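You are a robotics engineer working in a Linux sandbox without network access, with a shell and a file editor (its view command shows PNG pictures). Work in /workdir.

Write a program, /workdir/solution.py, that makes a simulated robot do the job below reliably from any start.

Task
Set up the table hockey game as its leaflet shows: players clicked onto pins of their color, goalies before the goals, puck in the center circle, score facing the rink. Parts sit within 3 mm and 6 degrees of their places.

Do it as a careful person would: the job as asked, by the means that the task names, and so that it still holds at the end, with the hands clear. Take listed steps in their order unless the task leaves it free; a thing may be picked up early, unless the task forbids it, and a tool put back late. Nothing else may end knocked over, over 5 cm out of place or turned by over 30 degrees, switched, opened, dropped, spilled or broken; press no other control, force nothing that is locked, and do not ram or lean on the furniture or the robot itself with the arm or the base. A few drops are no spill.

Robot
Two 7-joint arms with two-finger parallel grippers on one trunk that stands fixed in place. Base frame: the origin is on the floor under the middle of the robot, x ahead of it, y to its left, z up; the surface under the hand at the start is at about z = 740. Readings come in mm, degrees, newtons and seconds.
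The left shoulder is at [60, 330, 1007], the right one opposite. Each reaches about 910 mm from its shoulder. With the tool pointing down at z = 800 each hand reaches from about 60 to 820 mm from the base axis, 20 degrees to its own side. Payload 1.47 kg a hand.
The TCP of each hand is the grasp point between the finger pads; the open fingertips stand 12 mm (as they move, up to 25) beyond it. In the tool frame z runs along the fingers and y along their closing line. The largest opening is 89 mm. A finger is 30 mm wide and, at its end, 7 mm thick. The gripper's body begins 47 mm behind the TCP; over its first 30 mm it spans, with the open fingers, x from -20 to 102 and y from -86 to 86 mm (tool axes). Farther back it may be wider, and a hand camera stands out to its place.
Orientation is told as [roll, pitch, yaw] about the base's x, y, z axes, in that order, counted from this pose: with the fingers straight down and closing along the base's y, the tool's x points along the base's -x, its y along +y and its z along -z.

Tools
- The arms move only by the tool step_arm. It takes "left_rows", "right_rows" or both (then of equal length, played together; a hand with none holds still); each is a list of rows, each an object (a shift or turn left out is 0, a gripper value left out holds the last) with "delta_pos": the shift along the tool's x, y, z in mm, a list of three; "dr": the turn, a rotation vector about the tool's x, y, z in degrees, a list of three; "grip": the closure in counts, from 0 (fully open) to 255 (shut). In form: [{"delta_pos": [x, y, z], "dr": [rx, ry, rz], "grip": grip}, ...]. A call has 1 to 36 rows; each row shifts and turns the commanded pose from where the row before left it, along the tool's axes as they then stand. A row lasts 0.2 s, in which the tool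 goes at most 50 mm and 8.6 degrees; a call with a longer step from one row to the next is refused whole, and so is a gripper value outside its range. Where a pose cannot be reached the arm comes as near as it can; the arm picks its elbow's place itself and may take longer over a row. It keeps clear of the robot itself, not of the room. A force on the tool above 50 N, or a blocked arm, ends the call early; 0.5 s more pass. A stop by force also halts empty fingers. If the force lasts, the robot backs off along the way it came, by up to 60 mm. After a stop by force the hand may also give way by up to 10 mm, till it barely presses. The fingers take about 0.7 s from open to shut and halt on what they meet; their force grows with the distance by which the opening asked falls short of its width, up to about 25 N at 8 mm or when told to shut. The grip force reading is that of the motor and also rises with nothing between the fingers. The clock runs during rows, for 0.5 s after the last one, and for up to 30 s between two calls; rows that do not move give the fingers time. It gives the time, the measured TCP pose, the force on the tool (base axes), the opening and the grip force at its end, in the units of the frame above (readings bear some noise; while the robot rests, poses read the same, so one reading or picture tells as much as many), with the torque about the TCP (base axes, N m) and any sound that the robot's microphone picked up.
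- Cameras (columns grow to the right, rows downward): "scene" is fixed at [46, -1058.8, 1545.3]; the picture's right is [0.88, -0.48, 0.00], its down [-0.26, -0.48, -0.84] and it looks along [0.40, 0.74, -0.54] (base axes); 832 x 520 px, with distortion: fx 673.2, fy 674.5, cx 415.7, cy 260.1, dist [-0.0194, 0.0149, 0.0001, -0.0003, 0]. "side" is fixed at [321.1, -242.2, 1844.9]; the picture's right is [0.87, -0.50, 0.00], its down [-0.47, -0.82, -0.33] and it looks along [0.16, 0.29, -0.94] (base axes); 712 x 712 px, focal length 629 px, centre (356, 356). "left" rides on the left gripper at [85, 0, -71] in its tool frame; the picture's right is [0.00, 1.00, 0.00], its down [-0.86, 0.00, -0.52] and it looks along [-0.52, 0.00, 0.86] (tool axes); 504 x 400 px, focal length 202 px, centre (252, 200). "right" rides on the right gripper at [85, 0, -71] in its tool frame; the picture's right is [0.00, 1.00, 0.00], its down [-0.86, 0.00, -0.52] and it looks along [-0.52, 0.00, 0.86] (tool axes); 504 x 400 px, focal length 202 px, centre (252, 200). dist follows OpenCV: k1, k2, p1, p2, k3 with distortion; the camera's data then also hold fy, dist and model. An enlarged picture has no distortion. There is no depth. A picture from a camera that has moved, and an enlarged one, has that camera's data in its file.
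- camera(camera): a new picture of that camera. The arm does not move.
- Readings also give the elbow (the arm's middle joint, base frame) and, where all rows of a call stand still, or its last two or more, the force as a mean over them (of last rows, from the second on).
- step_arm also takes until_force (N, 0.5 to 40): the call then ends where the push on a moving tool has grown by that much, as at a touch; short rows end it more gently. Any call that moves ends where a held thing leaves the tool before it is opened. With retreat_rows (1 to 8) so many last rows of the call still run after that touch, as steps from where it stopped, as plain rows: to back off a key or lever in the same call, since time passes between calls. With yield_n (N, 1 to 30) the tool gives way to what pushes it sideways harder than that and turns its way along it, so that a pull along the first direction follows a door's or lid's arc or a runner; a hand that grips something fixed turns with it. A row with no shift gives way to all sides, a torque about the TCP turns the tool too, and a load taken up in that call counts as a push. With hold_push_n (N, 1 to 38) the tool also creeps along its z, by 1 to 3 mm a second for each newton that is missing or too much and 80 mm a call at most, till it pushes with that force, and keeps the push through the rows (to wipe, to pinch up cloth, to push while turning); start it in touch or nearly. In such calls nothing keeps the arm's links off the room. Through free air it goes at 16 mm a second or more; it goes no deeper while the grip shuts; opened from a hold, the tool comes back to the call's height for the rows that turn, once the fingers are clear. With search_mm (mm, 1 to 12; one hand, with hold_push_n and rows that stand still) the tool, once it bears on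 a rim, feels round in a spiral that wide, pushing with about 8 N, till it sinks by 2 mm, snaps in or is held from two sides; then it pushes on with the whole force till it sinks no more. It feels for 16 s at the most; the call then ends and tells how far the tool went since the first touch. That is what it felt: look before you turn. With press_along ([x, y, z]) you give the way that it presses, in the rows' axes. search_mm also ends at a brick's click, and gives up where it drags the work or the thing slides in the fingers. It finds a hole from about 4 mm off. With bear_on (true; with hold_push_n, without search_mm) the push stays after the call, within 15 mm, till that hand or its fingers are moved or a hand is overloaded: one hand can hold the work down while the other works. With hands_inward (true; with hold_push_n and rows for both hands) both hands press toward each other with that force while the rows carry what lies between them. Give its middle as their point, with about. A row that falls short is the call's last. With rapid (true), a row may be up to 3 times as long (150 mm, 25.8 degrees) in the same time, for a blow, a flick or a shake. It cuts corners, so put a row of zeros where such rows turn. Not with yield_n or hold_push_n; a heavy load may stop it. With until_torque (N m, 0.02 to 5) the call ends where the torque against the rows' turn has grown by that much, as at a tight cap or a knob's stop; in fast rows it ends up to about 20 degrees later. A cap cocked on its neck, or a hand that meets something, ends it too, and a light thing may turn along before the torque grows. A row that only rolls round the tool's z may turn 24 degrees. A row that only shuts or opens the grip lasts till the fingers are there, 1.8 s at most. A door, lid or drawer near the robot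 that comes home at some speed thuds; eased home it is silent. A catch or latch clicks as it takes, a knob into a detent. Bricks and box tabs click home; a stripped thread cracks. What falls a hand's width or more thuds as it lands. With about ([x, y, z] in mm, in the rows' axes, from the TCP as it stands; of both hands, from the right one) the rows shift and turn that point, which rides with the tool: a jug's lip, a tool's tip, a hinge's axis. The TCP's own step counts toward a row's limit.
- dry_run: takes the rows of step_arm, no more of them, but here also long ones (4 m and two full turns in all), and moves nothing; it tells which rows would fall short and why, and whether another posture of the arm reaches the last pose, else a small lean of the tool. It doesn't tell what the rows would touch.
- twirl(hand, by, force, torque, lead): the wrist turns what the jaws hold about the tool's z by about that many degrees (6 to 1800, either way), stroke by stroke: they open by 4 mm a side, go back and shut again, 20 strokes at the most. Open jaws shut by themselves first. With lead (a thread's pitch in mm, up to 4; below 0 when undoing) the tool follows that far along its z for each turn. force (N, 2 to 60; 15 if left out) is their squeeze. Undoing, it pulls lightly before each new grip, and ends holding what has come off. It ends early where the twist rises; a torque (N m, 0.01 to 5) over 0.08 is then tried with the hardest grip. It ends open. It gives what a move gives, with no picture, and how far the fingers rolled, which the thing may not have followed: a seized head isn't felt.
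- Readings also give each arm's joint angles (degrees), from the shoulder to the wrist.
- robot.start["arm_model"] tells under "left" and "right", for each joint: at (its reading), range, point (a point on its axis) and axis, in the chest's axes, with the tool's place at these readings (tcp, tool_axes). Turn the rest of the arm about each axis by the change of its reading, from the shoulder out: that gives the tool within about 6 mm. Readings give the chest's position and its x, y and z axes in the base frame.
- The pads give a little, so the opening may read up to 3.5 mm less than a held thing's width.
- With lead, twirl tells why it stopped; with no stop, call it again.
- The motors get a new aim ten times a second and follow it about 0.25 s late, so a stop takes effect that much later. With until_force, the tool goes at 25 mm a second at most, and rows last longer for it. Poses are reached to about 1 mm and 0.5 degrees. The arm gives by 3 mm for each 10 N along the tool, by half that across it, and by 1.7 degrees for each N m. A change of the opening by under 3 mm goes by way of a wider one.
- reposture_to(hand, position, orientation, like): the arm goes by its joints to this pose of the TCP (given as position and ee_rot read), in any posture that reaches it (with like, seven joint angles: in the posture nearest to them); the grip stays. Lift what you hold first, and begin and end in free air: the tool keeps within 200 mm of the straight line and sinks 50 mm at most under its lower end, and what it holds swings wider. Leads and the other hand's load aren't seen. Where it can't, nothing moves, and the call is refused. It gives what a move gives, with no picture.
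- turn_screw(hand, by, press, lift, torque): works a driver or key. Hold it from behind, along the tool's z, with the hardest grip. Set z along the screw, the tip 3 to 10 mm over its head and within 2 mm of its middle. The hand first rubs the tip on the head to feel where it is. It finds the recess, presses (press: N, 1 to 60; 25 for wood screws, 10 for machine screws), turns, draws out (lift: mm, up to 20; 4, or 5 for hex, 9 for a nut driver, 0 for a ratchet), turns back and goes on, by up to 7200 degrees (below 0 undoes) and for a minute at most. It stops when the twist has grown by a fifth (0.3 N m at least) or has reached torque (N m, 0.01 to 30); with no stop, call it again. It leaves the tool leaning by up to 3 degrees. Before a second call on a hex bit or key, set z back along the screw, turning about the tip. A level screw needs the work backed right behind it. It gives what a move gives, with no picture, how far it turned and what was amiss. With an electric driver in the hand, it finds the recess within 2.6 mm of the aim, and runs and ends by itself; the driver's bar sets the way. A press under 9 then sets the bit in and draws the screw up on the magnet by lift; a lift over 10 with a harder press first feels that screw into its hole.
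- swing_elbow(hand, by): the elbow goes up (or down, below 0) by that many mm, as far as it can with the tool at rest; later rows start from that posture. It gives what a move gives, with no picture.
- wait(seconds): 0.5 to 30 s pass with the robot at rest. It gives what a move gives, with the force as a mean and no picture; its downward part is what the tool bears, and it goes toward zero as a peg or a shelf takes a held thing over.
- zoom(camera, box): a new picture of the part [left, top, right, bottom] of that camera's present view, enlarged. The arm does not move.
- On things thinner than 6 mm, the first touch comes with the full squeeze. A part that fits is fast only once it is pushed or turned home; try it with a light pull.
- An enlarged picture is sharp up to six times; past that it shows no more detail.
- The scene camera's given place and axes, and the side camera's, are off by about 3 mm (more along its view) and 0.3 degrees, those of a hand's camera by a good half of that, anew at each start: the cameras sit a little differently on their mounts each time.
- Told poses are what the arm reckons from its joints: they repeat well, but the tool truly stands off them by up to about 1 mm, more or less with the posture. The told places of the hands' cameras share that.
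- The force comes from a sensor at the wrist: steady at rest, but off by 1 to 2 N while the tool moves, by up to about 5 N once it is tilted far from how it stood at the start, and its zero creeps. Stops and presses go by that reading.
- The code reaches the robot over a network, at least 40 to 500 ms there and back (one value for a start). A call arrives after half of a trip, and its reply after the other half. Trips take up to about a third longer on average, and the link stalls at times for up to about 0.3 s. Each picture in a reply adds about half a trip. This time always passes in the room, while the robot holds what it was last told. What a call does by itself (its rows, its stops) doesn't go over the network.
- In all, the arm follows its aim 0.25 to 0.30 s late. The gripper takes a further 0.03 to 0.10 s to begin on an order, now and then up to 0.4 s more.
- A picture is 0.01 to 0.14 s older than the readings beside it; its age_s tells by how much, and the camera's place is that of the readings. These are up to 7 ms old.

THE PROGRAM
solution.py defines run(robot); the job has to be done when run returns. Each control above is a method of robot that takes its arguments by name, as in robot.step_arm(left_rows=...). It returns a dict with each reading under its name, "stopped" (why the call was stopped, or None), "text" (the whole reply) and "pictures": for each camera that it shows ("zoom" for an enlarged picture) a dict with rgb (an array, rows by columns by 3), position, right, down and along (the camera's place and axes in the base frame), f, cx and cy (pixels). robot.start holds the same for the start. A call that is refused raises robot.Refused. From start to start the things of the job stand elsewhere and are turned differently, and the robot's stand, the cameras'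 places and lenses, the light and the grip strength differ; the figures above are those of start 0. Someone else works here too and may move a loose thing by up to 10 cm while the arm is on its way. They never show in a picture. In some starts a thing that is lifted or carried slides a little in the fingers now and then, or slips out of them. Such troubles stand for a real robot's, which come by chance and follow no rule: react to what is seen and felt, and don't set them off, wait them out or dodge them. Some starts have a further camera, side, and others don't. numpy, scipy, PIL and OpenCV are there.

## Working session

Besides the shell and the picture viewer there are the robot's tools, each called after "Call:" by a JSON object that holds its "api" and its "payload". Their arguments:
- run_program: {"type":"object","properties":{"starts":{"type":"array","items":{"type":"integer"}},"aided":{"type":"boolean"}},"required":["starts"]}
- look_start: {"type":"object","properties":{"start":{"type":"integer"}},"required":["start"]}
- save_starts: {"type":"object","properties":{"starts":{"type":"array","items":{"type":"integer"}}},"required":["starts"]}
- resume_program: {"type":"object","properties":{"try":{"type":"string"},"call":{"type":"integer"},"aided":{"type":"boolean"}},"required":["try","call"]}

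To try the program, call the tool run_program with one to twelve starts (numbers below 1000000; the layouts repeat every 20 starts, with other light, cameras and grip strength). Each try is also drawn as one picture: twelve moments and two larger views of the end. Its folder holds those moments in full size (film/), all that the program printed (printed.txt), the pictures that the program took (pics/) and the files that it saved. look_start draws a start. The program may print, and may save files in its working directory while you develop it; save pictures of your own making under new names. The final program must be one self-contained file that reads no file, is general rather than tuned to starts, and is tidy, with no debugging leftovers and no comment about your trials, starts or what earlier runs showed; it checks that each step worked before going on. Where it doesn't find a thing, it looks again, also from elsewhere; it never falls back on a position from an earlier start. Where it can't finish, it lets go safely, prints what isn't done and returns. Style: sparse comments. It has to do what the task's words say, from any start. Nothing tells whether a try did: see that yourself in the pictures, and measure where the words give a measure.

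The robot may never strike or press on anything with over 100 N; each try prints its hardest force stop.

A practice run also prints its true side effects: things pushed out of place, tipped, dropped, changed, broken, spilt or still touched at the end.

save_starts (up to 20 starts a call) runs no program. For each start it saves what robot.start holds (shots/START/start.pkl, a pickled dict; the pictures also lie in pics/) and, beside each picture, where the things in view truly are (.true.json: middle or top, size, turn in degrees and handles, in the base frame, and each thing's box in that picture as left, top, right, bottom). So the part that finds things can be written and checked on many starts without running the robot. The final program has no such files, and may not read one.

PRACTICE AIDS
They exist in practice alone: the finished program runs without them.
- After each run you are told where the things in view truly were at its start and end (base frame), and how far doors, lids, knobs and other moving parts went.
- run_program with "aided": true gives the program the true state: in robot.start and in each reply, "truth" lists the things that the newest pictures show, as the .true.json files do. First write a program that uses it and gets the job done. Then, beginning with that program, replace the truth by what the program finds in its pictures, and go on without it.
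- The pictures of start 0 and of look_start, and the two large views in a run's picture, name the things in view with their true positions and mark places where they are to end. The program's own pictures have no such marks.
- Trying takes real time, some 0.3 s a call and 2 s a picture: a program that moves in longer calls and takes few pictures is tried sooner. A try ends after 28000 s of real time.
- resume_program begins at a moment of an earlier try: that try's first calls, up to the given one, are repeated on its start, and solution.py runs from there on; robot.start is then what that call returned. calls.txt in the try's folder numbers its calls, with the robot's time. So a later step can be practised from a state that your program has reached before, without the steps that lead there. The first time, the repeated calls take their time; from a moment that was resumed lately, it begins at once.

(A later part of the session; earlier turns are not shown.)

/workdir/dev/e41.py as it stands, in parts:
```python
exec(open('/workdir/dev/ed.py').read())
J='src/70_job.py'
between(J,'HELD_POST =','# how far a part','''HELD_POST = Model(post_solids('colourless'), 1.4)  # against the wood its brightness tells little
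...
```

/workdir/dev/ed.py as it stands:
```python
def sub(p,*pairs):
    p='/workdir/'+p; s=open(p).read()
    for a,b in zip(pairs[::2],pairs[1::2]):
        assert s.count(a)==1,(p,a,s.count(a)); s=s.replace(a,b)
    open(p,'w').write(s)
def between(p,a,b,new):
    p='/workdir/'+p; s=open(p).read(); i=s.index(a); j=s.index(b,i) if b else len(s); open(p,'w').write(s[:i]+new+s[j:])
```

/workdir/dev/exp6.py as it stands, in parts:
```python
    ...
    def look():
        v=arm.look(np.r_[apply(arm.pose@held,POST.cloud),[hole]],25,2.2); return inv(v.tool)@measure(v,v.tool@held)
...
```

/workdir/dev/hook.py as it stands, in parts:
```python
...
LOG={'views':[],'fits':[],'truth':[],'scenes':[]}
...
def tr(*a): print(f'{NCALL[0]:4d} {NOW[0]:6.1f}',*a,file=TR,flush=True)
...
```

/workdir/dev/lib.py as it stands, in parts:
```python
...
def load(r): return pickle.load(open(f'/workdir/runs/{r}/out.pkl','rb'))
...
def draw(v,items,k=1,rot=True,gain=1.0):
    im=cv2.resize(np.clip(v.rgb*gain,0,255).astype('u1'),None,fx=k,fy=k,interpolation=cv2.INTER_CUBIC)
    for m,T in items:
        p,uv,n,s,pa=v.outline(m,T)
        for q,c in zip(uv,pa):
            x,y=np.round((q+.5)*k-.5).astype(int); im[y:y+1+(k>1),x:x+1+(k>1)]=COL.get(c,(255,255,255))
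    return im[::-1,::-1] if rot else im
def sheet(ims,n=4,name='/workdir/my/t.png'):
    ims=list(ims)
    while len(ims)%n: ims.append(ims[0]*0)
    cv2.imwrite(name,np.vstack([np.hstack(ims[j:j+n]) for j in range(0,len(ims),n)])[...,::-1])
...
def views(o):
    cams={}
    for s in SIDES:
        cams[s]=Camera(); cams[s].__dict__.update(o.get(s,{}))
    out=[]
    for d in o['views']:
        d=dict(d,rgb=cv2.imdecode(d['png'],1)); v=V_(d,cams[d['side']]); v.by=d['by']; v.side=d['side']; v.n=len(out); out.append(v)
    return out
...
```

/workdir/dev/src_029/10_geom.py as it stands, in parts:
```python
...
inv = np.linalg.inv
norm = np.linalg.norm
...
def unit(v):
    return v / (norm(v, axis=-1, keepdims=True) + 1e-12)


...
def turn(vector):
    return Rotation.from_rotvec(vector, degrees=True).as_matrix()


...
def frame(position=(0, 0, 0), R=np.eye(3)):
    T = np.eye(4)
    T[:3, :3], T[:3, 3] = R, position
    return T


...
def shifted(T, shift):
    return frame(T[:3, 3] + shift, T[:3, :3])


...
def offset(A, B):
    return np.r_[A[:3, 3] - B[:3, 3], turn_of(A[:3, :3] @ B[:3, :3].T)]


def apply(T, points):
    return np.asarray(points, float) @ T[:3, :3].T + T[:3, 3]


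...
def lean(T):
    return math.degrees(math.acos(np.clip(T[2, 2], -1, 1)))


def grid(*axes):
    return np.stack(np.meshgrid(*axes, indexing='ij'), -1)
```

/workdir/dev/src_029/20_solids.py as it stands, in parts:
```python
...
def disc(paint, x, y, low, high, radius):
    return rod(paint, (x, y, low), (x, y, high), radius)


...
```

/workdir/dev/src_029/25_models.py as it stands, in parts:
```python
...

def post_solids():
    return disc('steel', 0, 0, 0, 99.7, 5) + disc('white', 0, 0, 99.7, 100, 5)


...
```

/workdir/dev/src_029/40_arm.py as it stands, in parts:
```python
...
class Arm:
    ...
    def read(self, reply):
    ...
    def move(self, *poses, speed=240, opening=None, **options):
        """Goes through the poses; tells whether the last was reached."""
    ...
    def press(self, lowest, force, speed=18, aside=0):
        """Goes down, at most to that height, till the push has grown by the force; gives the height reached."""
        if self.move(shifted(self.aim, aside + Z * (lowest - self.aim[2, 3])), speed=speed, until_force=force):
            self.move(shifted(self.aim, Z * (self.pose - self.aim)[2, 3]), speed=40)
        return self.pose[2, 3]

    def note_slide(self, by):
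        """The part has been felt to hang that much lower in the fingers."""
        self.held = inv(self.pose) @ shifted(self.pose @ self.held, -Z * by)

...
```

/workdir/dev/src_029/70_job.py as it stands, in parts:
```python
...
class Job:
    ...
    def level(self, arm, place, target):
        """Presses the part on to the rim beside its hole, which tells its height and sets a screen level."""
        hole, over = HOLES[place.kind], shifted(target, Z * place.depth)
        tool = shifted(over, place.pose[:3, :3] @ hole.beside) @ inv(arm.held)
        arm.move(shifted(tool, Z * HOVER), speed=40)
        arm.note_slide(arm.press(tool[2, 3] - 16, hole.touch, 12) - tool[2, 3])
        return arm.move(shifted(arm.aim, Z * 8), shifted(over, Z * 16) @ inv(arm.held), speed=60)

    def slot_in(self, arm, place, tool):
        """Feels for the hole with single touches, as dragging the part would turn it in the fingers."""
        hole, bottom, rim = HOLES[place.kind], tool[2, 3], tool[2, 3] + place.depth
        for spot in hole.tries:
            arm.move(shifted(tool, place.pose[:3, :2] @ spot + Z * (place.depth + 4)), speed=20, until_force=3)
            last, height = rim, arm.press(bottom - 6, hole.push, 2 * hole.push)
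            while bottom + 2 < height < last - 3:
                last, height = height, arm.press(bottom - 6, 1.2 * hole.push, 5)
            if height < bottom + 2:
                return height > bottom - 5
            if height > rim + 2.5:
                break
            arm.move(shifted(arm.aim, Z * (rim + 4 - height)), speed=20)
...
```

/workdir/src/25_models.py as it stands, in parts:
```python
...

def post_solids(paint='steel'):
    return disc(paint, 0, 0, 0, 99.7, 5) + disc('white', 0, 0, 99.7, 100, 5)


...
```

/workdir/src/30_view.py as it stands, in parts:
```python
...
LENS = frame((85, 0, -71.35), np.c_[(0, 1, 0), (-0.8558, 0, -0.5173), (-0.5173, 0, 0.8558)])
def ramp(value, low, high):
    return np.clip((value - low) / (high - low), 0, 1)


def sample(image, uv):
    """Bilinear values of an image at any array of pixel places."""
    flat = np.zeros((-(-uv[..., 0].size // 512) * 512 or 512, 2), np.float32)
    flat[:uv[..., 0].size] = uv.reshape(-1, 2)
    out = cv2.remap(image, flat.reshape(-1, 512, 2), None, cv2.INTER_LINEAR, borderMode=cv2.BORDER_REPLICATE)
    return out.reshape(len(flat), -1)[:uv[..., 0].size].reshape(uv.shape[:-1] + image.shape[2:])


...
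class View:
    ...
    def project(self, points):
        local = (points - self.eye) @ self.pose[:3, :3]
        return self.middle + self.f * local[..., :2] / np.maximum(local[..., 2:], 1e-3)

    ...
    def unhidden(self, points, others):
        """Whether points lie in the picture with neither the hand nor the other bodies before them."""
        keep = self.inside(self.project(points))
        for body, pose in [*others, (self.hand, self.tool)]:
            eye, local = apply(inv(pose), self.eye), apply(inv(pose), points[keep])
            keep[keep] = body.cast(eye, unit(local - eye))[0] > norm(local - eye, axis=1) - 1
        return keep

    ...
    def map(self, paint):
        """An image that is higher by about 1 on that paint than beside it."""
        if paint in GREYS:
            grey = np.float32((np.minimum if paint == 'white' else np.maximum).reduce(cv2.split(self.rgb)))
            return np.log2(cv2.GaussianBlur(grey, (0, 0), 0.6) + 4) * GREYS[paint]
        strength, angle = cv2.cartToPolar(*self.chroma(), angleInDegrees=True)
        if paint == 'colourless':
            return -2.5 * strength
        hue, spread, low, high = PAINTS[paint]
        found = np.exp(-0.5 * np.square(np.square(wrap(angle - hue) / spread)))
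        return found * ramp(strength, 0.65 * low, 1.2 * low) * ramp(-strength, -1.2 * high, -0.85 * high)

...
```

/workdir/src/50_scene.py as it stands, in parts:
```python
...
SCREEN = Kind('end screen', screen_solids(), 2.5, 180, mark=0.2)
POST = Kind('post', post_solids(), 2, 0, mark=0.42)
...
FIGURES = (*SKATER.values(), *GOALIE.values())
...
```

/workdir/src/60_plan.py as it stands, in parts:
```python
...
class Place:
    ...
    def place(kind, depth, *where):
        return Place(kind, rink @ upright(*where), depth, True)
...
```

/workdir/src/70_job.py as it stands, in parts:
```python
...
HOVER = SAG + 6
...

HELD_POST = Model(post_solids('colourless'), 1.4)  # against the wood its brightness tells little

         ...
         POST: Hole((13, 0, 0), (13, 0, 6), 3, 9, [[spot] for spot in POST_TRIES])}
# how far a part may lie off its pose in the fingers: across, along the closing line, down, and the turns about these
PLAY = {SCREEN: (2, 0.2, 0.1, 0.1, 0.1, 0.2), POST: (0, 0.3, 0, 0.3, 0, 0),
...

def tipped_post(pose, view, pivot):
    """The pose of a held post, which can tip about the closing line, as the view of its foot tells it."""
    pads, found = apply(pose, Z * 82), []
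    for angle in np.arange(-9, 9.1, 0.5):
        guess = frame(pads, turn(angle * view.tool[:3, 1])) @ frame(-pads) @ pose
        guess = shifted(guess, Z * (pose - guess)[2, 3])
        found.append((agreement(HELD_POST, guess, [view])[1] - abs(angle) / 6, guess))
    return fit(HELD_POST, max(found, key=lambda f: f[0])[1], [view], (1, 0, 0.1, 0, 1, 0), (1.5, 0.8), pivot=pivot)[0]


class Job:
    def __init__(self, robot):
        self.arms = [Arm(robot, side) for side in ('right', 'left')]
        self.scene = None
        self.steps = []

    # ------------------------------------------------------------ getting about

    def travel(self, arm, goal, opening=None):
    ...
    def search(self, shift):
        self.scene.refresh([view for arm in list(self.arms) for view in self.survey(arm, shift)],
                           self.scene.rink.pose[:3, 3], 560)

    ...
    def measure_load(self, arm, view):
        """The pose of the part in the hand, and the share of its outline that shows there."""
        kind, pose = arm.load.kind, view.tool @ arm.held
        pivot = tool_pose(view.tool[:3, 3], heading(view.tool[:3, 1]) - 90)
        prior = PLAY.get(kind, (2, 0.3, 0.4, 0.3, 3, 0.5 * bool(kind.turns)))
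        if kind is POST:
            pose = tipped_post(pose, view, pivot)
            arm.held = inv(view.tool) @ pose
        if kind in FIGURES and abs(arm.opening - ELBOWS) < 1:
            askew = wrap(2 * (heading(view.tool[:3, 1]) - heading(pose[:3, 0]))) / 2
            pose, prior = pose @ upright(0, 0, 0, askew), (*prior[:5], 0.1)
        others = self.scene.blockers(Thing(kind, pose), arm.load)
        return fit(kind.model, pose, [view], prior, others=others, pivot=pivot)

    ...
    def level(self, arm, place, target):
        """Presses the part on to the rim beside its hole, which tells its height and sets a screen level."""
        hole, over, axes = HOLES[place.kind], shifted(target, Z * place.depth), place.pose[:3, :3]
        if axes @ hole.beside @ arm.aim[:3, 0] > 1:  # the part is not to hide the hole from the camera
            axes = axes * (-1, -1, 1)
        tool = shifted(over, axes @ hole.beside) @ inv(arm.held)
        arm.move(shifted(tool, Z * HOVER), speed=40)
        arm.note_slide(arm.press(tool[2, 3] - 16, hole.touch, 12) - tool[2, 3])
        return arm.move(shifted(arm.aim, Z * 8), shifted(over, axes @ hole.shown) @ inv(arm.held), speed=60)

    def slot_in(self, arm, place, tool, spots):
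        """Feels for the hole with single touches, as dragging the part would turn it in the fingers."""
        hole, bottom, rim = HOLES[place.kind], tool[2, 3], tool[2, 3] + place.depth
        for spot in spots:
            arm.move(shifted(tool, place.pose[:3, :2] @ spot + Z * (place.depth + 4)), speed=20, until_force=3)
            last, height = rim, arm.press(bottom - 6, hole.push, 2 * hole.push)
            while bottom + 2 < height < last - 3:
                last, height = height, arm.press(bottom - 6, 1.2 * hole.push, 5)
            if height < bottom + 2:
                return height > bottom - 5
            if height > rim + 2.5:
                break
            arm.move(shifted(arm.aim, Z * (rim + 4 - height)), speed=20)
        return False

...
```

Call:
{"api": "run_program", "payload": {"starts": [117,60,70], "aided": true}}

```text
start 117: the program ran to its end; ended at 364 s after 169 calls; force stops 0; side effects: none; picture: runs/034_start117/film.png
truly, at the start (base frame, mm): toy goal middle [328.0, 375.0, 759.0], turned -75.0 degrees; end screen middle [631.0, 300.0, 778.0], turned -90.0 degrees; scoreboard post middle [593.0, -369.0, 795.0], turned -91.0 degrees; toy goal middle [720.0, -300.0, 759.0], turned 14.0 degrees; end screen middle [581.0, 300.0, 778.0], turned -90.0 degrees; scoreboard post middle [595.0, -313.0, 795.0], turned -91.0 degrees; toy scoreboard middle [500.0, -409.0, 763.0], turned 80.0 degrees; toy puck middle [719.0, 297.0, 745.0], turned 48.0 degrees; purple toy goalie middle [286.0, 161.0, 772.0], turned -158.0 degrees; purple toy skater middle [328.0, 247.0, 772.0], turned -127.0 degrees; purple toy skater middle [517.0, 309.0, 772.0], turned 42.0 degrees; purple toy skater middle [428.0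, 372.0, 772.0], turned 128.0 degrees; purple toy skater middle [435.0, 295.0, 772.0], turned 164.0 degrees; purple toy skater middle [390.0, 242.0, 772.0], turned -33.0 degrees; orange toy goalie middle [743.0, -372.0, 772.0], turned -98.0 degrees; orange toy skater middle [308.0, -218.0, 772.0], turned -53.0 degrees
truly, at the end (base frame, mm): toy goal middle [328.0, 375.0, 759.0], turned -75.0 degrees; end screen middle [631.0, 300.0, 778.0], turned -90.0 degrees; scoreboard post middle [586.0, 20.0, 810.0], turned 90.0 degrees; toy goal middle [720.0, -300.0, 759.0], turned 14.0 degrees; end screen middle [581.0, 300.0, 778.0], turned -90.0 degrees; scoreboard post middle [587.0, -60.0, 810.0], turned 90.0 degrees; toy scoreboard middle [500.0, -409.0, 763.0], turned 80.0 degrees; toy puck middle [719.0, 297.0, 745.0], turned 48.0 degrees; purple toy goalie middle [286.0, 161.0, 772.0], turned -158.0 degrees; purple toy skater middle [328.0, 247.0, 772.0], turned -127.0 degrees; purple toy skater middle [517.0, 309.0, 772.0], turned 42.0 degrees; purple toy skater middle [428.0, 372.0, 772.0], turned 128.0 degrees; purple toy skater middle [435.0, 295.0, 772.0], turned 164.0 degrees; purple toy skater middle [390.0, 242.0, 772.0], turned -33.0 degrees; orange toy goalie middle [743.0, -372.0, 772.0], turned -98.0 degrees; orange toy skater middle [308.0, -218.0, 772.0], turned -53.0 degrees
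The game is set up.

start 60: the program ran to its end; ended at 491 s after 298 calls; force stops 0; side effects: none; picture: runs/034_start60/film.png
truly, at the start (base frame, mm): toy goal middle [736.0, 111.0, 759.0], turned 0.0 degrees; end screen middle [759.0, 397.0, 778.0], turned -91.0 degrees; scoreboard post middle [716.0, -378.0, 795.0], turned -105.0 degrees; toy goal middle [790.0, -249.0, 759.0], turned -77.0 degrees; end screen middle [709.0, 398.0, 778.0], turned -91.0 degrees; scoreboard post middle [730.0, -324.0, 795.0], turned -105.0 degrees; toy scoreboard middle [557.0, -328.0, 763.0], turned 1.0 degrees; toy puck middle [506.0, 320.0, 745.0], turned 175.0 degrees; purple toy goalie middle [444.0, 345.0, 772.0], turned 48.0 degrees; purple toy skater middle [388.0, 254.0, 772.0], turned -99.0 degrees; purple toy skater middle [462.0, 413.0, 772.0], turned 41.0 degrees; purple toy skater middle [521.0, 434.0, 772.0], turned -60.0 degrees; purple toy skater middle [382.0, 203.0, 772.0], turned -98.0 degrees; purple toy skater middle [657.0, 347.0, 772.0], turned -170.0 degrees; orange toy goalie middle [731.0, -60.0, 772.0], turned -65.0 degrees; orange toy skater middle [391.0, -98.0, 772.0], turned -116.0 degrees
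truly, at the end (base frame, mm): toy goal middle [736.0, 111.0, 759.0], turned 0.0 degrees; end screen middle [759.0, 397.0, 778.0], turned -91.0 degrees; scoreboard post middle [676.0, -10.0, 806.0], turned 1.0 degrees; toy goal middle [790.0, -249.0, 759.0], turned -77.0 degrees; end screen middle [709.0, 398.0, 778.0], turned -91.0 degrees; scoreboard post middle [736.0, 72.0, 766.0], turned -124.0 degrees; toy scoreboard middle [557.0, -328.0, 763.0], turned 1.0 degrees; toy puck middle [506.0, 320.0, 745.0], turned 175.0 degrees; purple toy goalie middle [444.0, 345.0, 772.0], turned 48.0 degrees; purple toy skater middle [388.0, 254.0, 772.0], turned -99.0 degrees; purple toy skater middle [462.0, 413.0, 772.0], turned 41.0 degrees; purple toy skater middle [521.0, 434.0, 772.0], turned -60.0 degrees; purple toy skater middle [382.0, 203.0, 772.0], turned -98.0 degrees; purple toy skater middle [657.0, 347.0, 772.0], turned -170.0 degrees; orange toy goalie middle [731.0, -60.0, 772.0], turned -65.0 degrees; orange toy skater middle [391.0, -98.0, 772.0], turned -116.0 degrees
Looking again: the post does not stand where it was put.
Looking again: the post could not be gripped.
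Not done: post

start 70: the program ran to its end; ended at 326 s after 169 calls; force stops 0; side effects: none; picture: runs/034_start70/film.png
truly, at the start (base frame, mm): toy goal middle [593.0, 303.0, 759.0], turned -91.0 degrees; end screen middle [774.0, 194.0, 778.0], turned -87.0 degrees; scoreboard post middle [802.0, -390.0, 795.0], turned -92.0 degrees; toy goal middle [636.0, -384.0, 759.0], turned 175.0 degrees; end screen middle [724.0, 191.0, 778.0], turned -87.0 degrees; scoreboard post middle [804.0, -334.0, 795.0], turned -92.0 degrees; toy scoreboard middle [685.0, -433.0, 763.0], turned -90.0 degrees; toy puck middle [426.0, 321.0, 745.0], turned -78.0 degrees; purple toy goalie middle [440.0, -84.0, 772.0], turned -147.0 degrees; purple toy skater middle [434.0, 43.0, 772.0], turned -177.0 degrees; purple toy skater middle [565.0, 221.0, 772.0], turned 1.0 degrees; purple toy skater middle [618.0, 245.0, 772.0], turned -106.0 degrees; purple toy skater middle [460.0, 249.0, 772.0], turned 4.0 degrees; purple toy skater middle [549.0, 160.0, 772.0], turned 84.0 degrees; orange toy goalie middle [527.0, -530.0, 772.0], turned -100.0 degrees; orange toy skater middle [500.0, -462.0, 772.0], turned -47.0 degrees
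truly, at the end (base frame, mm): toy goal middle [593.0, 303.0, 759.0], turned -91.0 degrees; end screen middle [774.0, 194.0, 778.0], turned -87.0 degrees; scoreboard post middle [736.0, -80.0, 810.0], turned -90.0 degrees; toy goal middle [636.0, -384.0, 759.0], turned 175.0 degrees; end screen middle [724.0, 191.0, 778.0], turned -87.0 degrees; scoreboard post middle [737.0, -160.0, 810.0], turned -118.0 degrees; toy scoreboard middle [685.0, -433.0, 763.0], turned -90.0 degrees; toy puck middle [426.0, 321.0, 745.0], turned -78.0 degrees; purple toy goalie middle [440.0, -84.0, 772.0], turned -147.0 degrees; purple toy skater middle [434.0, 43.0, 772.0], turned -177.0 degrees; purple toy skater middle [565.0, 221.0, 772.0], turned 1.0 degrees; purple toy skater middle [618.0, 245.0, 772.0], turned -106.0 degrees; purple toy skater middle [460.0, 249.0, 772.0], turned 4.0 degrees; purple toy skater middle [549.0, 160.0, 772.0], turned 84.0 degrees; orange toy goalie middle [527.0, -530.0, 772.0], turned -100.0 degrees; orange toy skater middle [500.0, -462.0, 772.0], turned -47.0 degrees
The game is set up.
```

```bash
cd /workdir; for s in 117 70; do echo == $s; grep -E "MOVE|probe|seat|SETBACK|level" runs/034_start$s/trace.txt | cut -c1-200; done; echo; grep -vE "reposture" runs/034_start60/trace.txt | cut -c1-210 | head -120
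```

```text
== 117
  82  150.5 MOVE post right cost 0.2 from [ 592.9 -369.7  744.8] yaw 88.5 lean 0.0 to [584.5  19.2 760.1] yaw -90.0 lean 0.0 depth 20 grip [ 0.   0.  91.9] spin 0 tilt 0 w 9.9 (26, 20) 0s
  93  213.0   level True [ 0.  -0.  91.5]
  94  213.0   probe (4, 0) lean in hand 0.7 tool 0.7
  97  218.7   seat False [ 0.1 -3.9 24. ] 9.6
 103  229.9   level True [-0.6 -0.  91.3]
 104  229.9   probe (0, 0) lean in hand 1.6 tool 1.6
 106  235.8   seat True [ 0.3  0.8 -0. ] 9.6
 109  239.0 MOVE post right cost 0.0 from [ 593.9 -313.8  744.7] yaw 88.5 lean 0.0 to [585.  -60.2 760.1] yaw -90.1 lean 0.0 depth 20 grip [ 0.   0.  91.9] spin 0 tilt 0 w 9.9 (26, 20) 0s
 121  275.2   level True [-0.  -0.  91.5]
 122  275.2   probe (0, -4) lean in hand 0.7 tool 0.8
 125  281.0   seat False [-4.  -0.1 23.6] 9.6
 131  292.1   level True [-0.4 -0.  91.7]
 132  292.1   probe (3, 3) lean in hand 0.9 tool 1.1
 135  297.6   seat False [ 2.8 -3.2 24.2] 9.6
 141  308.9   level True [-0.7 -0.  91.3]
 142  308.9   probe (0, -1.8) lean in hand 1.2 tool 1.3
 144  314.7   seat True [-0.9 -0.   0.5] 9.6
== 70
  81  131.4 MOVE post right cost 2.2 from [ 802.1 -388.4  744.6] yaw 88.1 lean 0.0 to [736.5 -80.  760.1] yaw 90.1 lean 0.0 depth 20 grip [ 2.   3.5 91.1] spin 60 tilt 20 w 10.0 (26, 20) 0s
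  93  191.9   level True [ 2.   3.5 90.1]
  94  191.9   probe (4, 0) lean in hand 20.5 tool 20.5
  97  197.5   seat False [ 0.1 -3.9 23.8] 9.9
 103  208.2   level True [ 2.2  3.8 90. ]
 104  208.2   probe (0, 0) lean in hand 20.8 tool 20.8
 107  214.4   seat True [-0.2 -0.2 -0.1] 9.9
 110  217.3 MOVE post right cost 2.0 from [ 803.8 -332.   744.8] yaw 88.1 lean 0.0 to [ 736.7 -159.   760.1] yaw 60.3 lean 0.0 depth 20 grip [ 2.   3.5 91.1] spin 60 tilt 20 w 10.0 (26, 20) 0s
 120  238.1   level True [ 2.   3.5 90.4]
 121  238.1   probe (0, -4) lean in hand 20.1 tool 20.1
 124  243.5   seat False [-4.1  0.3 24. ] 9.9
 130  254.1   level True [ 2.   3.5 90.7]
 131  254.1   probe (3, 3) lean in hand 20.3 tool 20.3
 134  259.7   seat False [ 2.6 -3.4 23.4] 9.9
 140  270.3   level True [ 1.9  3.2 90.3]
 141  270.3   probe (0, -1.8) lean in hand 20.8 tool 20.8
 144  276.6   seat True [-1.7  0.1  0.3] 9.9

   3    9.6     step_arm {} [210.1, -590.1, 1080.4] [-0.3, 0.2, 0.0] 88.8 left hand out of reach, approached as far as the arm can: row 14 (row 14: the arm would meet the robot's body; short by 5.0 mm and 7.0 d
   4   10.5     step_arm {} [210.2, -590.2, 1080.4] [-0.2, 0.0, -0.1] 88.8 left hand out of reach, approached as far as the arm can: row 1 (row 1: the arm would meet the robot's body; short by 4.0 mm and 6.0 de
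   5   11.3     step_arm {} [210.2, -590.2, 1080.4] [-0.3, 0.0, -0.1] 88.8 left hand out of reach, approached as far as the arm can: row 1 (row 1: the arm would meet the robot's body; short by 2.0 mm and 3.0 de
  11   24.3   rec find_rink rink v 0 [-0.7  1.4  1.1] 0.32
  85  124.8 FOUND 27 lacking [] 38s
  85  124.8 MOVE post right cost 1.2 from [ 715.3 -378.6  744.9] yaw 75.6 lean 0.0 to [686.6 -10.  760. ] yaw -180.0 lean 0.0 depth 20 grip [ 2.1  0.  91.7] spin 0 tilt 10 w 9.9 (26, 20) 0s
  89  164.6   rec confirm post v 46 [-0.1 -0.4  0. ] 0.86
  92  169.9   width 9.7 J [-22  53  36  68 -39  73 121] drift 29
  96  182.3     step_arm {'until_force': 3} [685.0, -23.2, 870.8] [0.1, 1.0, -0.1] 9.7 stopped in row 16 (right hand): FORCE got
  97  183.4   level True [ 2.1 -0.  90.8]
  98  183.4   fit tipped_post ? v 47 [-1.   0.  -0.  -0.   0.2  0. ] 0.16
  98  183.4   fit measure_load post v 47 [-0.   0.6 -0.   0.2 -0.  -0. ] 0.70
  98  183.4   fit measure_rink rink v 47 [-1.5 -0.2  0.1 -0.   0.  -0.1] 0.26
  98  183.4   probe (4, 0) lean in hand 4.8 tool 4.8
 100  186.9     step_arm {'until_force': 9} [685.1, -13.1, 870.7] [-0.3, 0.5, 0.1] 9.7 stopped in row 6 (right hand): FORCE got
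 101  188.0   seat False [ 0.4 -3.9 23.6] 9.7
 102  188.8   width 9.7 J [  3  60  52  57 -48  76  46] drift 45
 106  196.7     step_arm {'until_force': 3} [685.0, -23.6, 870.8] [-0.1, 0.4, 0.3] 9.7 stopped in row 16 (right hand): FORCE got
 107  197.7   level True [ 0.2 -0.  90.8]
 108  197.7   fit tipped_post ? v 48 [-0.  -0.   0.  -0.   0.2 -0. ] 0.16
 108  197.7   fit measure_load post v 48 [-0.   0.8 -0.  -0.3  0.  -0. ] 0.57
 108  197.7   fit measure_rink rink v 48 [-0.8 -0.1  0.1 -0.   0.  -0.1] 0.29
 108  197.7   probe (0, 0) lean in hand 6.1 tool 6.1
 110  201.5     step_arm {'until_force': 9} [684.9, -9.9, 870.6] [-0.3, 0.3, 0.3] 9.7 stopped in row 6 (right hand): FORCE got
 111  202.5   seat False [ 0.1 -0.1 23.6] 9.7
 112  203.4   width 9.7 J [  3  59  50  59 -46  73  46] drift 43
 116  211.2     step_arm {'until_force': 3} [684.7, -23.5, 870.7] [-0.4, 0.5, -0.1] 9.7 stopped in row 16 (right hand): FORCE got
 117  212.3   level True [ 0.4 -0.  90.6]
 118  212.3   fit tipped_post ? v 49 [ 0.2  0.   0.   0.  -0.2  0. ] 0.17
 118  212.3   fit measure_load post v 49 [-0.   0.7 -0.  -0.4  0.   0. ] 0.49
 118  212.3   fit measure_rink rink v 49 [-0.5 -0.   0.1 -0.   0.  -0.1] 0.27
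 118  212.3   probe (0, -4) lean in hand 6.3 tool 6.3
 121  217.9   seat True [-5.   0.2 -3.8] 9.7
 124  220.5   fit verify post v 50 [-1.1 -0.2 -0.   0.5  0.  -0. ] 0.40
 124  220.5   fit measure_rink rink v 50 [-0.1 -0.1  0.1  0.   0.  -0. ] 0.49
 124  220.5 MOVE post right cost 2.0 from [ 729.6 -324.7  745. ] yaw 75.6 lean 0.0 to [685.2  69.8 760. ] yaw 149.9 lean 0.0 depth 20 grip [ 3.5  2.  91.1] spin 30 tilt 20 w 10.0 (26, 20) 0s
 127  232.0   rec confirm post v 51 [-0.1  0.   0. ] 0.83
 130  237.6   width 9.9 J [-20  54  43  73 -57  72 107] drift 34
 134  248.9     step_arm {'until_force': 3} [681.2, 56.8, 871.1] [-0.5, 1.0, -0.5] 9.9 stopped in row 16 (right hand): FORCE got
 135  250.0   level True [ 3.5  2.  91.1]
 136  250.0   fit tipped_post ? v 52 [-0.5 -0.  -0.  -0.   0.3 -0. ] 0.13
 136  250.0   fit measure_load post v 52 [-0.   0.6 -0.   0.6  0.  -0. ] 0.60
 136  250.0   fit measure_rink rink v 52 [ 0.2 -0.1  0.3 -0.   0.   0.1] 0.31
 136  250.0   probe (3, 3) lean in hand 16.2 tool 16.2
 138  253.7     step_arm {'until_force': 9} [685.6, 67.3, 871.4] [-0.7, 0.6, -0.2] 9.9 stopped in row 6 (right hand): FORCE got
 139  254.7   seat False [ 3.1 -2.8 23.7] 9.9
 140  255.6   width 9.9 J [ 11  64  54  55 -61  71  56] drift 50
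 144  263.4     step_arm {'until_force': 3} [682.7, 56.3, 871.2] [-0.3, 0.9, -0.6] 9.9 stopped in row 17 (right hand): FORCE got
 145  264.5   level True [ 2.5  1.5 90.9]
 146  264.5   fit tipped_post ? v 53 [0.2 0.  0.  0.  0.  0. ] 0.14
 146  264.5   fit measure_load post v 53 [ 0.   0.7  0.  -0.   0.   0. ] 0.50
 146  264.5   fit measure_rink rink v 53 [-0.1 -0.2  0.4 -0.   0.   0. ] 0.31
 146  264.5   probe (0, 0) lean in hand 12.6 tool 12.6
 149  270.1   seat True [-1.3  0.2 -4.9] 9.9
 152  272.8   fit verify post v 54 [-2.5  0.9  0.   0.  -0.   0. ] 0.14
 152  272.8 SETBACK the post does not stand where it was put (array([685.3,  69.6, 810. ]),)
 162  289.0   fit <genexpr> rink v 55 [ 0.1  0.  -0.   0.   0.   0. ] 0.24
 162  289.0   fit <genexpr> rink v 55 [ 0.1  0.  -0.   0.   0.   0. ] 0.24
 162  289.0   rec refresh post v 55 [ 2.7  1.9 -0. ] 0.42
 162  289.0   rec refresh post v 55 [2.1 0.1 0. ] 0.43
 162  289.0   rec refresh goal v 55 [-1.2 -0.2 -0.3] 0.40
 162  289.0   rec refresh orange goalie v 55 [-0.5  0.  -1.7] 0.49
 162  289.0 FOUND 27 lacking [] 0s
 162  289.0 MOVE post left cost 0.4 from [687.3  69.7 760. ] yaw 150.0 lean 0.0 to [685.3  69.6 760. ] yaw -90.0 lean 0.0 depth 20 grip [ 0.   0.  91.9] spin 0 tilt 0 w 9.9 (26, 20) 0s
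 165  301.4   rec confirm post v 61 [-1.1  1.   0. ] 0.31
 168  307.5   width 0.0 J [  8  52  26  63 -22  70   2] drift 22
 170  310.2 SETBACK the post could not be gripped (array([686.2,  70.8, 810. ]),)
 180  323.6   fit <genexpr> rink v 62 [ 1.4  0.4  0.   0.  -0.   0. ] 0.42
 180  323.6   fit <genexpr> rink v 62 [ 1.4  0.4  0.   0.  -0.   0. ] 0.42
 180  323.6   rec refresh post v 62 [-0.6 -1.8 -0. ] 0.45
 180  323.6   rec refresh post v 62 [ 1.5 -0.5  0. ] 0.24
 180  323.6   rec refresh goal v 62 [ 1.1  0.4 -0. ] 0.43
 180  323.6   rec refresh orange goalie v 62 [1.4 0.1 0. ] 0.61
 180  323.6   rec strays post v 62 [ 4.9 -1.6 -0. ] 0.36
 180  323.6   rec strays post v 62 [ 0.4  1.4 -0. ] 0.14
 180  323.6   rec strays post v 62 [-1.8  0.2  0. ] 0.31
 180  323.6   rec strays post v 62 [-1.  -0.3 -0. ] 0.31
 180  323.6   rec strays post v 62 [3.3 1.7 0. ] 0.36
 180  323.6   rec strays post v 62 [ 1.5 -2.1  0. ] 0.16
 180  323.6   rec strays post v 62 [-0.2  1.9  0. ] 0.21
 180  323.6   rec strays post v 62 [0.4 0.1 0. ] 0.19
 180  323.6   rec strays post v 62 [-2.9  0.4  0. ] 0.16
 180  323.6   rec strays post v 62 [-2.   2.6 -0. ] 0.22
 180  323.6   rec strays post v 62 [ 2.1  0.7 -0. ] 0.11
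 180  323.6   rec strays post v 62 [-3.7  2.1 -0. ] 0.25
 180  323.6   rec strays post v 62 [-4.1  2.2 -0. ] 0.15
 180  323.6   rec strays post v 62 [ 0.4 -0.7 -0. ] 0.37
 180  323.6   rec strays post v 62 [-0.2  1.3  0. ] 0.11
 180  323.6   rec strays post v 62 [ 1.7 -2.1  0. ] 0.15
 180  323.6   rec strays post v 62 [ 1.3 -1.4 -0. ] 0.21
 180  323.6   rec strays post v 62 [-0.   0.8 -0. ] 0.22
 180  323.6   rec strays post v 62 [ 2.8 -1.4  0. ] 0.21
 180  323.6   rec strays post v 62 [ 0.5  2.7 -0. ] 0.19
 180  323.6   rec strays post v 62 [ 0.3 -0.   0. ] 0.19
 180  323.6   rec strays post v 62 [ 1.  -3.1  0. ] 0.11
 180  323.6   rec strays post v 62 [ 3.1 -3.1  0. ] 0.19
 180  323.6   rec strays post v 62 [ 1.8 -1.7  0. ] 0.16
 180  323.6   rec strays fallen post v 62 [3.5 0.6 0.3] 0.36
 180  323.6   rec strays fallen post v 62 [ 0.7 -1.7  0.9] 0.11
 180  323.6   rec strays fallen post v 62 [ -5.3  13.  164.9] 0.43
 180  323.6   rec strays fallen post v 62 [ 0.7 -3.5 -1.5] 0.26
 180  323.6 FOUND 26 lacking ['post'] 2s
 238  396.0   rec refresh screen holder v 68 [ 0.   0.3 -0. ] 0.75
 238  396.0   rec refresh end screen v 68 [-0.1 -0.2  0. ] 0.69
 238  396.0   rec refresh end screen v 68 [-0.   0.1  0.1] 0.75
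 238  396.0   rec refresh post holder v 68 [-0.5  0.2  0.6] 0.58
 238  396.0   rec refresh post v 68 [-1.6 -0.  -0. ] 0.47
 238  396.0   rec refresh goal v 68 [ 0.1 -0.3  0. ] 0.44
 238  396.0   rec refresh goal v 68 [-0.1  0.1 -0.1] 0.56
 238  396.0   rec refresh purple skater v 68 [ 0.  -0.2 -0.4] 0.58
 238  396.0   rec refresh purple skater v 68 [-0.2 -0.1  0.4] 0.63
 238  396.0   rec refresh purple skater v 68 [-0.  -0.1 -0.2] 0.58
 238  396.0   rec refresh purple skater v 68 [-0.1 -0.   0.3] 0.54
 238  396.0   rec refresh purple skater v 68 [-0.2 -0.  -0.2] 0.54
 238  396.0   rec refresh purple goalie v 68 [-0.1 -0.3  0.9] 0.56
 238  396.0   rec refresh orange skater v 68 [-0.2  0.1 -1.5] 0.53
 238  396.0   rec refresh orange skater v 68 [ 0.3 -0.  -1.9] 0.48
 238  396.0   rec refresh orange goalie v 68 [-0.8 -0.1  0.5] 0.50
 238  396.0   rec refresh orange skater v 68 [ 0.1  0.3 -1. ] 0.52
 238  396.0   rec refresh orange skater v 68 [-0.6  0.2 -0. ] 0.56
```

View /workdir/runs/034_start60/film.png

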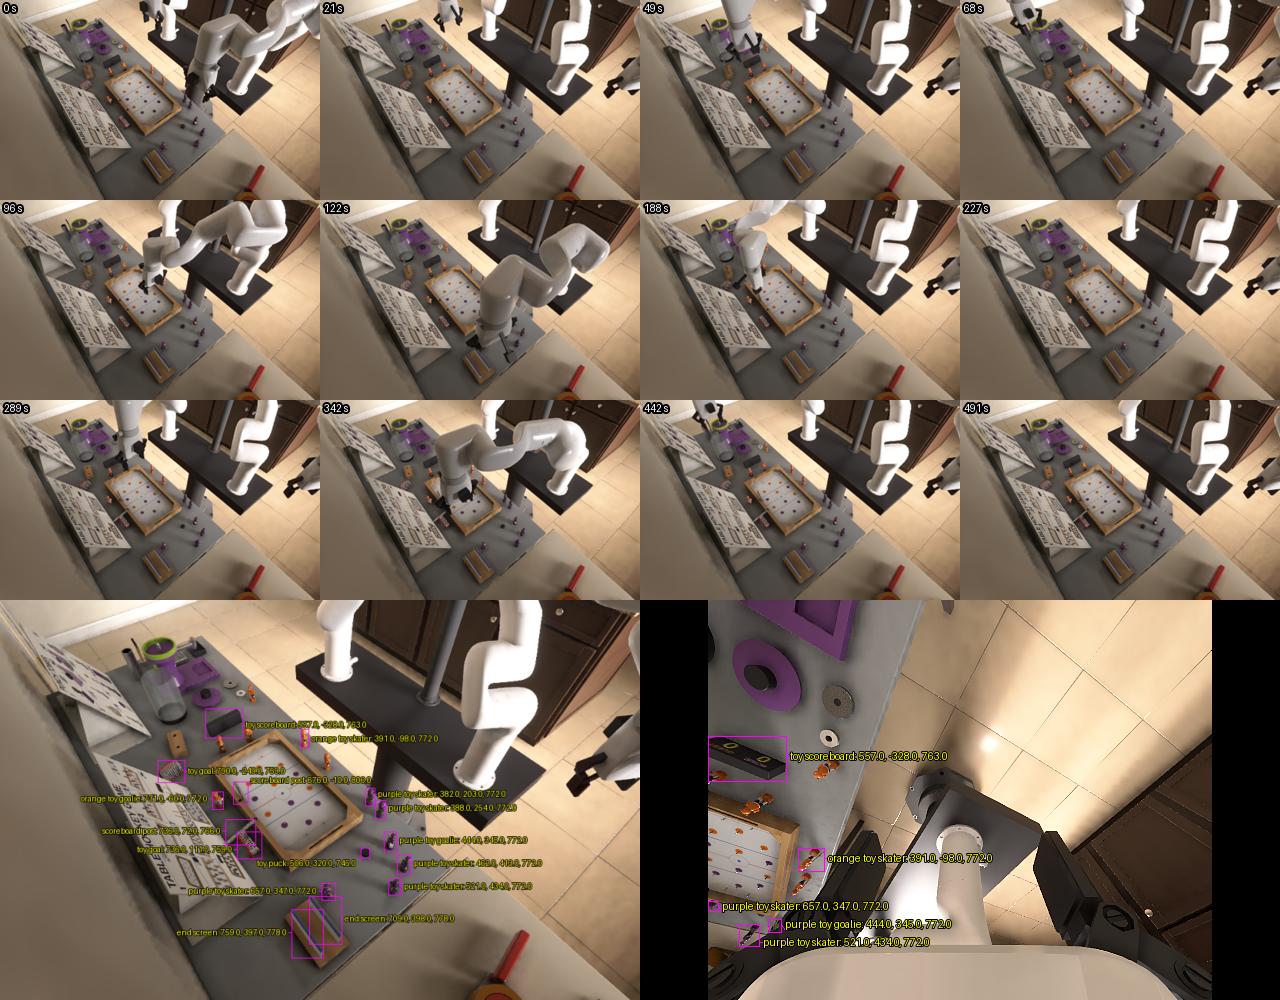

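```bash
cd /workdir; cat > dev/n5.py <<'EOF'
exec(open('/workdir/dev/lib.py').read())
ims=[]
for r in sys.argv[1:]:
    o=load(r); V=views(o)
    for c,n,k,T0,T1,sh in o['fits']:
        if c=='measure_load' and n=='post':
            v=V[k]; uv=v.project(T1[:3,3]); x,y=int(503-uv[0])*2,int(399-uv[1])*2
            pad=lambda im:cv2.copyMakeBorder(np.ascontiguousarray(im),300,300,300,300,0)[y+300-180:y+300+140,x+300-60:x+300+60]
            m=np.uint8(np.clip((v.map('colourless')+2.5)*100,0,255))[::-1,::-1]; m=cv2.resize(np.dstack([m]*3),None,fx=2,fy=2)
            ims.append(np.vstack([pad(draw(v,[],2,gain=1.3)),pad(draw(v,[(HELD_POST,T1)],2,gain=1.3)),pad(m)]))
sheet(ims[:11],len(ims[:11]))
EOF
export OMP_NUM_THREADS=1 OPENBLAS_NUM_THREADS=1; python3 dev/n5.py 034_start60 034_start70 034_start117
```

```text
(no output)
```

View /workdir/my/t.png

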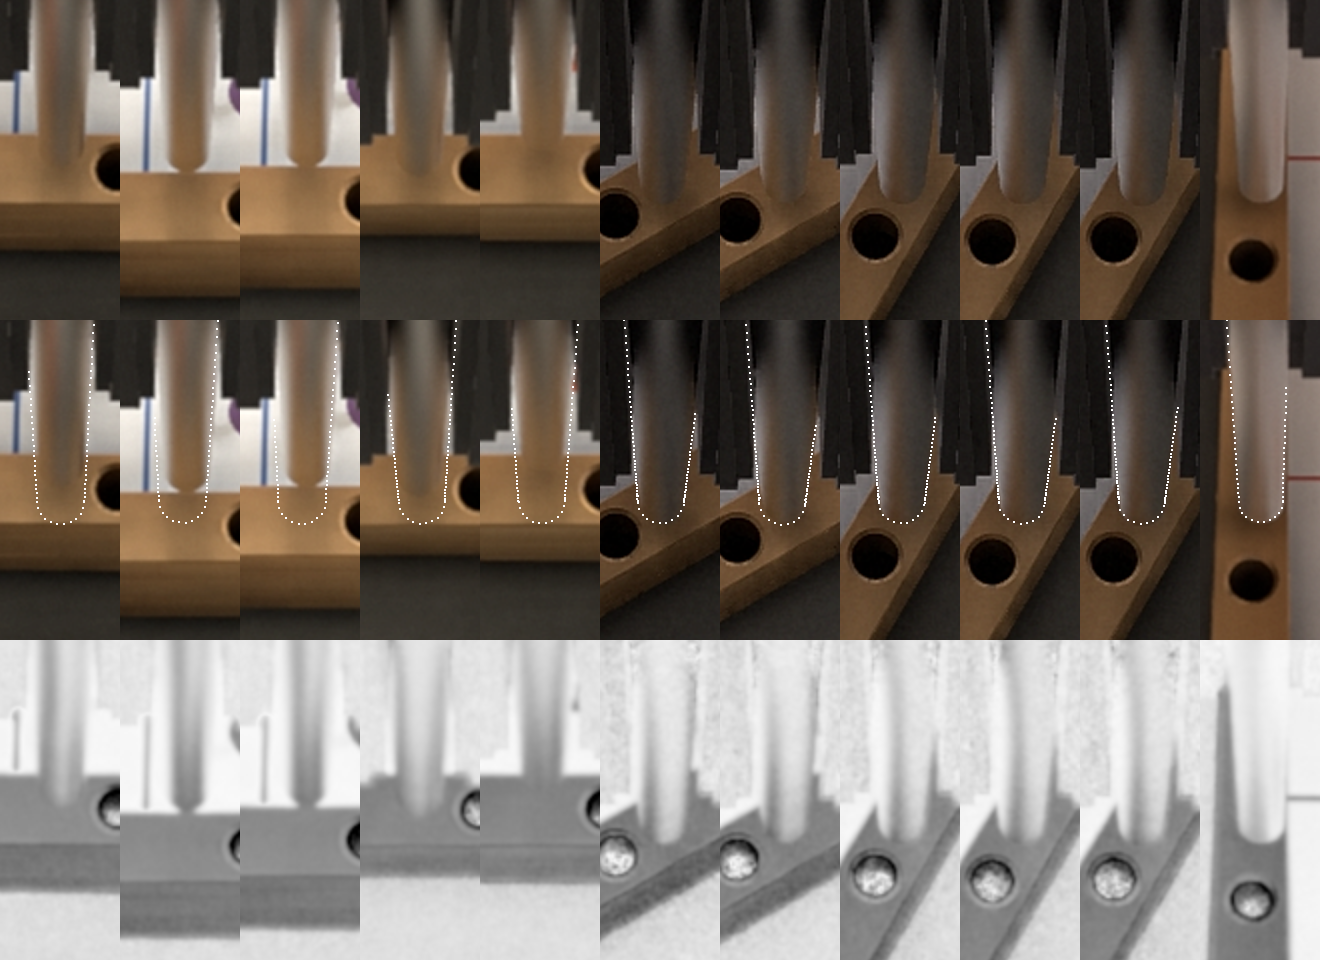

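```bash
cd /workdir; python3 - <<'EOF'
import glob,re,numpy as np
H={}
for f in sorted(glob.glob('runs/02[4-8]_*/trace.txt')+glob.glob('runs/03*/trace.txt')):
    k=None
    for l in open(f):
        m=re.search(r'MOVE (\w+ ?\w*?) (left|right)',l)
        if m: k=m.group(1)
        m=re.search(r'seat (True|False) \[(.*?)\]',l)
        if m and k in('post','end screen'): H.setdefault((k,m.group(1)),[]).append(float(m.group(2).split()[2]))
for k,v in H.items(): print(k,len(v),np.sort(v).round(1).tolist())
EOF
```

```text
('end screen', 'True') 69 [-0.8, -0.6, -0.6, -0.5, -0.4, -0.4, -0.3, -0.3, -0.3, -0.3, -0.3, -0.3, -0.2, -0.2, -0.2, -0.2, -0.2, -0.2, -0.2, -0.2, -0.2, -0.2, -0.1, -0.1, -0.1, -0.1, -0.1, -0.1, -0.1, 0.0, 0.0, 0.0, 0.1, 0.1, 0.1, 0.1, 0.1, 0.1, 0.1, 0.1, 0.2, 0.2, 0.2, 0.2, 0.2, 0.2, 0.2, 0.2, 0.2, 0.2, 0.2, 0.3, 0.3, 0.3, 0.3, 0.4, 0.4, 0.4, 0.4, 0.4, 0.5, 0.5, 0.5, 0.5, 0.5, 0.6, 0.6, 0.7, 0.8]
('post', 'True') 71 [-4.9, -3.8, -2.5, -0.5, -0.5, -0.5, -0.4, -0.3, -0.2, -0.2, -0.2, -0.1, -0.1, -0.1, -0.0, -0.0, -0.0, -0.0, -0.0, -0.0, -0.0, -0.0, -0.0, -0.0, 0.1, 0.1, 0.1, 0.1, 0.1, 0.1, 0.2, 0.2, 0.2, 0.2, 0.2, 0.2, 0.2, 0.2, 0.2, 0.3, 0.3, 0.3, 0.3, 0.3, 0.4, 0.4, 0.4, 0.4, 0.4, 0.4, 0.4, 0.4, 0.5, 0.5, 0.5, 0.5, 0.5, 0.5, 0.6, 0.6, 0.6, 0.6, 0.6, 0.7, 0.8, 0.8, 0.8, 0.9, 0.9, 11.5, 14.1]
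('post', 'False') 35 [-20.9, -20.8, -17.8, -17.6, -17.2, -17.0, -16.8, -16.7, -16.6, -16.2, -16.1, -16.1, -16.0, -15.9, -15.8, -15.8, -15.7, -15.7, -15.6, -15.3, -14.0, -13.3, -12.3, 17.8, 18.5, 19.0, 23.4, 23.6, 23.6, 23.6, 23.7, 23.8, 24.0, 24.0, 24.2]
('end screen', 'False') 6 [17.7, 17.9, 17.9, 17.9, 18.0, 18.2]
```

```bash
cd /workdir; cat > dev/e42.py <<'EOF'
exec(open('/workdir/dev/ed.py').read())
J='src/70_job.py'
between(J,'HELD_POST =','# how far a part','''
# For parts that go into a hole: a spot on its rim, the forces for touching that and for going in, and the offsets
# to try after each look. A post tips in the fingers when it misses, so each of its tries gets a new look.
Hole = namedtuple('Hole', 'beside touch push rounds')
SLOT_TRIES = sorted([*product(1.2 * np.arange(-4, 5), [0]), *product(1.2 * np.arange(-2.5, 3), (1, -1))],
                    key=lambda spot: math.hypot(spot[0], 4 * spot[1]))
POST_TRIES = [(0, 0), *sorted(product((0, -1.8, 1.8), repeat=2), key=norm)]
HOLES = {SCREEN: Hole((0, 5, 0), 7, 2.5, 4 * [SLOT_TRIES]), POST: Hole((12, 0, 0), 3, 9, [[s] for s in POST_TRIES])}
''')
between(J,'def tipped_post','class Job:','''def tipped_post(held, hole, views):
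    """The pose of a post in the hand that fits how much of the dark hole it hides in the views."""
    def miss(angle):
        hidden = [~view.unhidden(inside, [(POST.model, view.tool @ tipped(angle))]) for view in views]
        return abs(np.array(hidden) - covered).mean() + abs(angle) / 500

    def tipped(angle):
        return frame(pads, turn(Y * angle)) @ frame(-pads) @ held
    pads, spots = apply(held, Z * 82), grid(np.arange(-8, 8, 0.6), np.arange(-8, 8, 0.6), [0]).reshape(-1, 3)
    inside, rim = (hole + spots[abs(norm(spots, axis=1) - radius) < half] for radius, half in ((0, 4), (7.5, 0.5)))
    covered = [ramp(sample(view.map('steel'), view.project(inside))
                    - np.median(sample(view.map('steel'), view.project(rim))), -5.5, -2.5) for view in views]
    return tipped(min(np.arange(-8, 8.1, 0.2), key=miss))


''')
between(J,'''        if kind is POST:
            pose = tipped''','''        if kind in FIGURES and abs''','')
between(J,'''        hole, over, axes = HOLES''','''    def slot_in''','''        hole, over = HOLES[place.kind], shifted(target, Z * place.depth)
        tool = shifted(over, place.pose[:3, :3] @ hole.beside) @ inv(arm.held)
        arm.move(shifted(tool, Z * HOVER), speed=40)
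        arm.note_slide(arm.press(tool[2, 3] - 16, hole.touch, 12) - tool[2, 3])
        arm.move(shifted(arm.aim, Z * 8), speed=60)
        if place.kind is POST:
            self.find_foot(arm, over)
        return arm.move(shifted(over, Z * 16) @ inv(arm.held), speed=60)

    def find_foot(self, arm, over):
        """Passes a post's foot before the hole, as it mirrors the wood and hardly shows against that."""
        way, views = apply(arm.aim, LENS[:3, 3]) - over[:3, 3], []
        for back in (8, 2):
            arm.move(shifted(over, way * 10 / way[2] - back * unit(way * (1, 1, 0))) @ inv(arm.held), speed=40)
            views.append(arm.look([over[:3, 3]], 20))
        arm.held = tipped_post(arm.held, over[:3, 3], views)

''')
sub(J,'''                return height > bottom - 5''','''                return height > bottom - 2''')
sub('src/30_view.py','''        if paint == 'colourless':
            return -2.5 * strength
''','')
sub('src/25_models.py',"def post_solids(paint='steel'):\n    return disc(paint,","def post_solids():\n    return disc('steel',")
EOF
python3 dev/e42.py;  awk 'length>120{print FILENAME": "FNR}' src/*.py; sed -n 8,30p src/70_job.py; cat > dev/miss.py <<'EOF'
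_slot=Job.slot_in; OFFS=[(0,0),(4,0),(0,-4),(0,4),(-3,3),(0,0),(0,0),(0,0)][::-1]
def slot_in(self,arm,place,tool,spots):
    if place.kind is POST and OFFS:
        o=OFFS.pop(); spots=[o]
    tr('  probe',spots[0],f'lean in hand {180-lean(arm.held):.1f} tool {180-lean(tool):.1f}')
    return _slot(self,arm,place,tool,spots)
Job.slot_in=slot_in
_tp=tipped_post
def tipped_post(held,hole,views):
    T=_tp(held,hole,views); LOG.setdefault('feet',[]).append((held,T,hole,[v.n for v in views])); tr('  probe tipped',offset(T,held)); return T
_ls=leaflet_steps
def leaflet_steps(rink): return _ls(rink)[5:6]
Job.look_about=lambda *a:None
EOF
python3 dev/build.py dev/hook.py dev/miss.py
```

```text
          (60, 500, 90), (150, 400, 260), (-70, 400, 260)]
EMPTY = 2.5  # shut fingers that are closer than this hold nothing
ELBOWS = 23.8  # the opening at which both elbows of a figure lie flat on the pads, and so set it square
SAG = 20  # room kept under a carried part, which may slide down in the fingers
HOVER = SAG + 6
STIR = [X, Y - X, -X - Y, X - Y, X + Y, -X]
SKIRT = Model(disc('none', 0, 0, 0, 3, 15), 50)  # keeps a figure's base from being taken for the mark under it


# For parts that go into a hole: a spot on its rim, the forces for touching that and for going in, and the offsets
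# to try after each look. A post tips in the fingers when it misses, so each of its tries gets a new look.
Hole = namedtuple('Hole', 'beside touch push rounds')
SLOT_TRIES = sorted([*product(1.2 * np.arange(-4, 5), [0]), *product(1.2 * np.arange(-2.5, 3), (1, -1))],
                    key=lambda spot: math.hypot(spot[0], 4 * spot[1]))
POST_TRIES = [(0, 0), *sorted(product((0, -1.8, 1.8), repeat=2), key=norm)]
HOLES = {SCREEN: Hole((0, 5, 0), 7, 2.5, 4 * [SLOT_TRIES]), POST: Hole((12, 0, 0), 3, 9, [[s] for s in POST_TRIES])}
# how far a part may lie off its pose in the fingers: across, along the closing line, down, and the turns about these
PLAY = {SCREEN: (2, 0.2, 0.1, 0.1, 0.1, 0.2), POST: (0, 0.3, 0, 0.3, 0, 0),
        **dict.fromkeys(FIGURES, (2, 1.5, 0.4, 2, 3, 8)), **dict.fromkeys(FALLEN, (0,) * 6)}


class Setback(Exception):
    """Something did not go as planned; the things about a point have to be looked at anew."""
1739 lines
```

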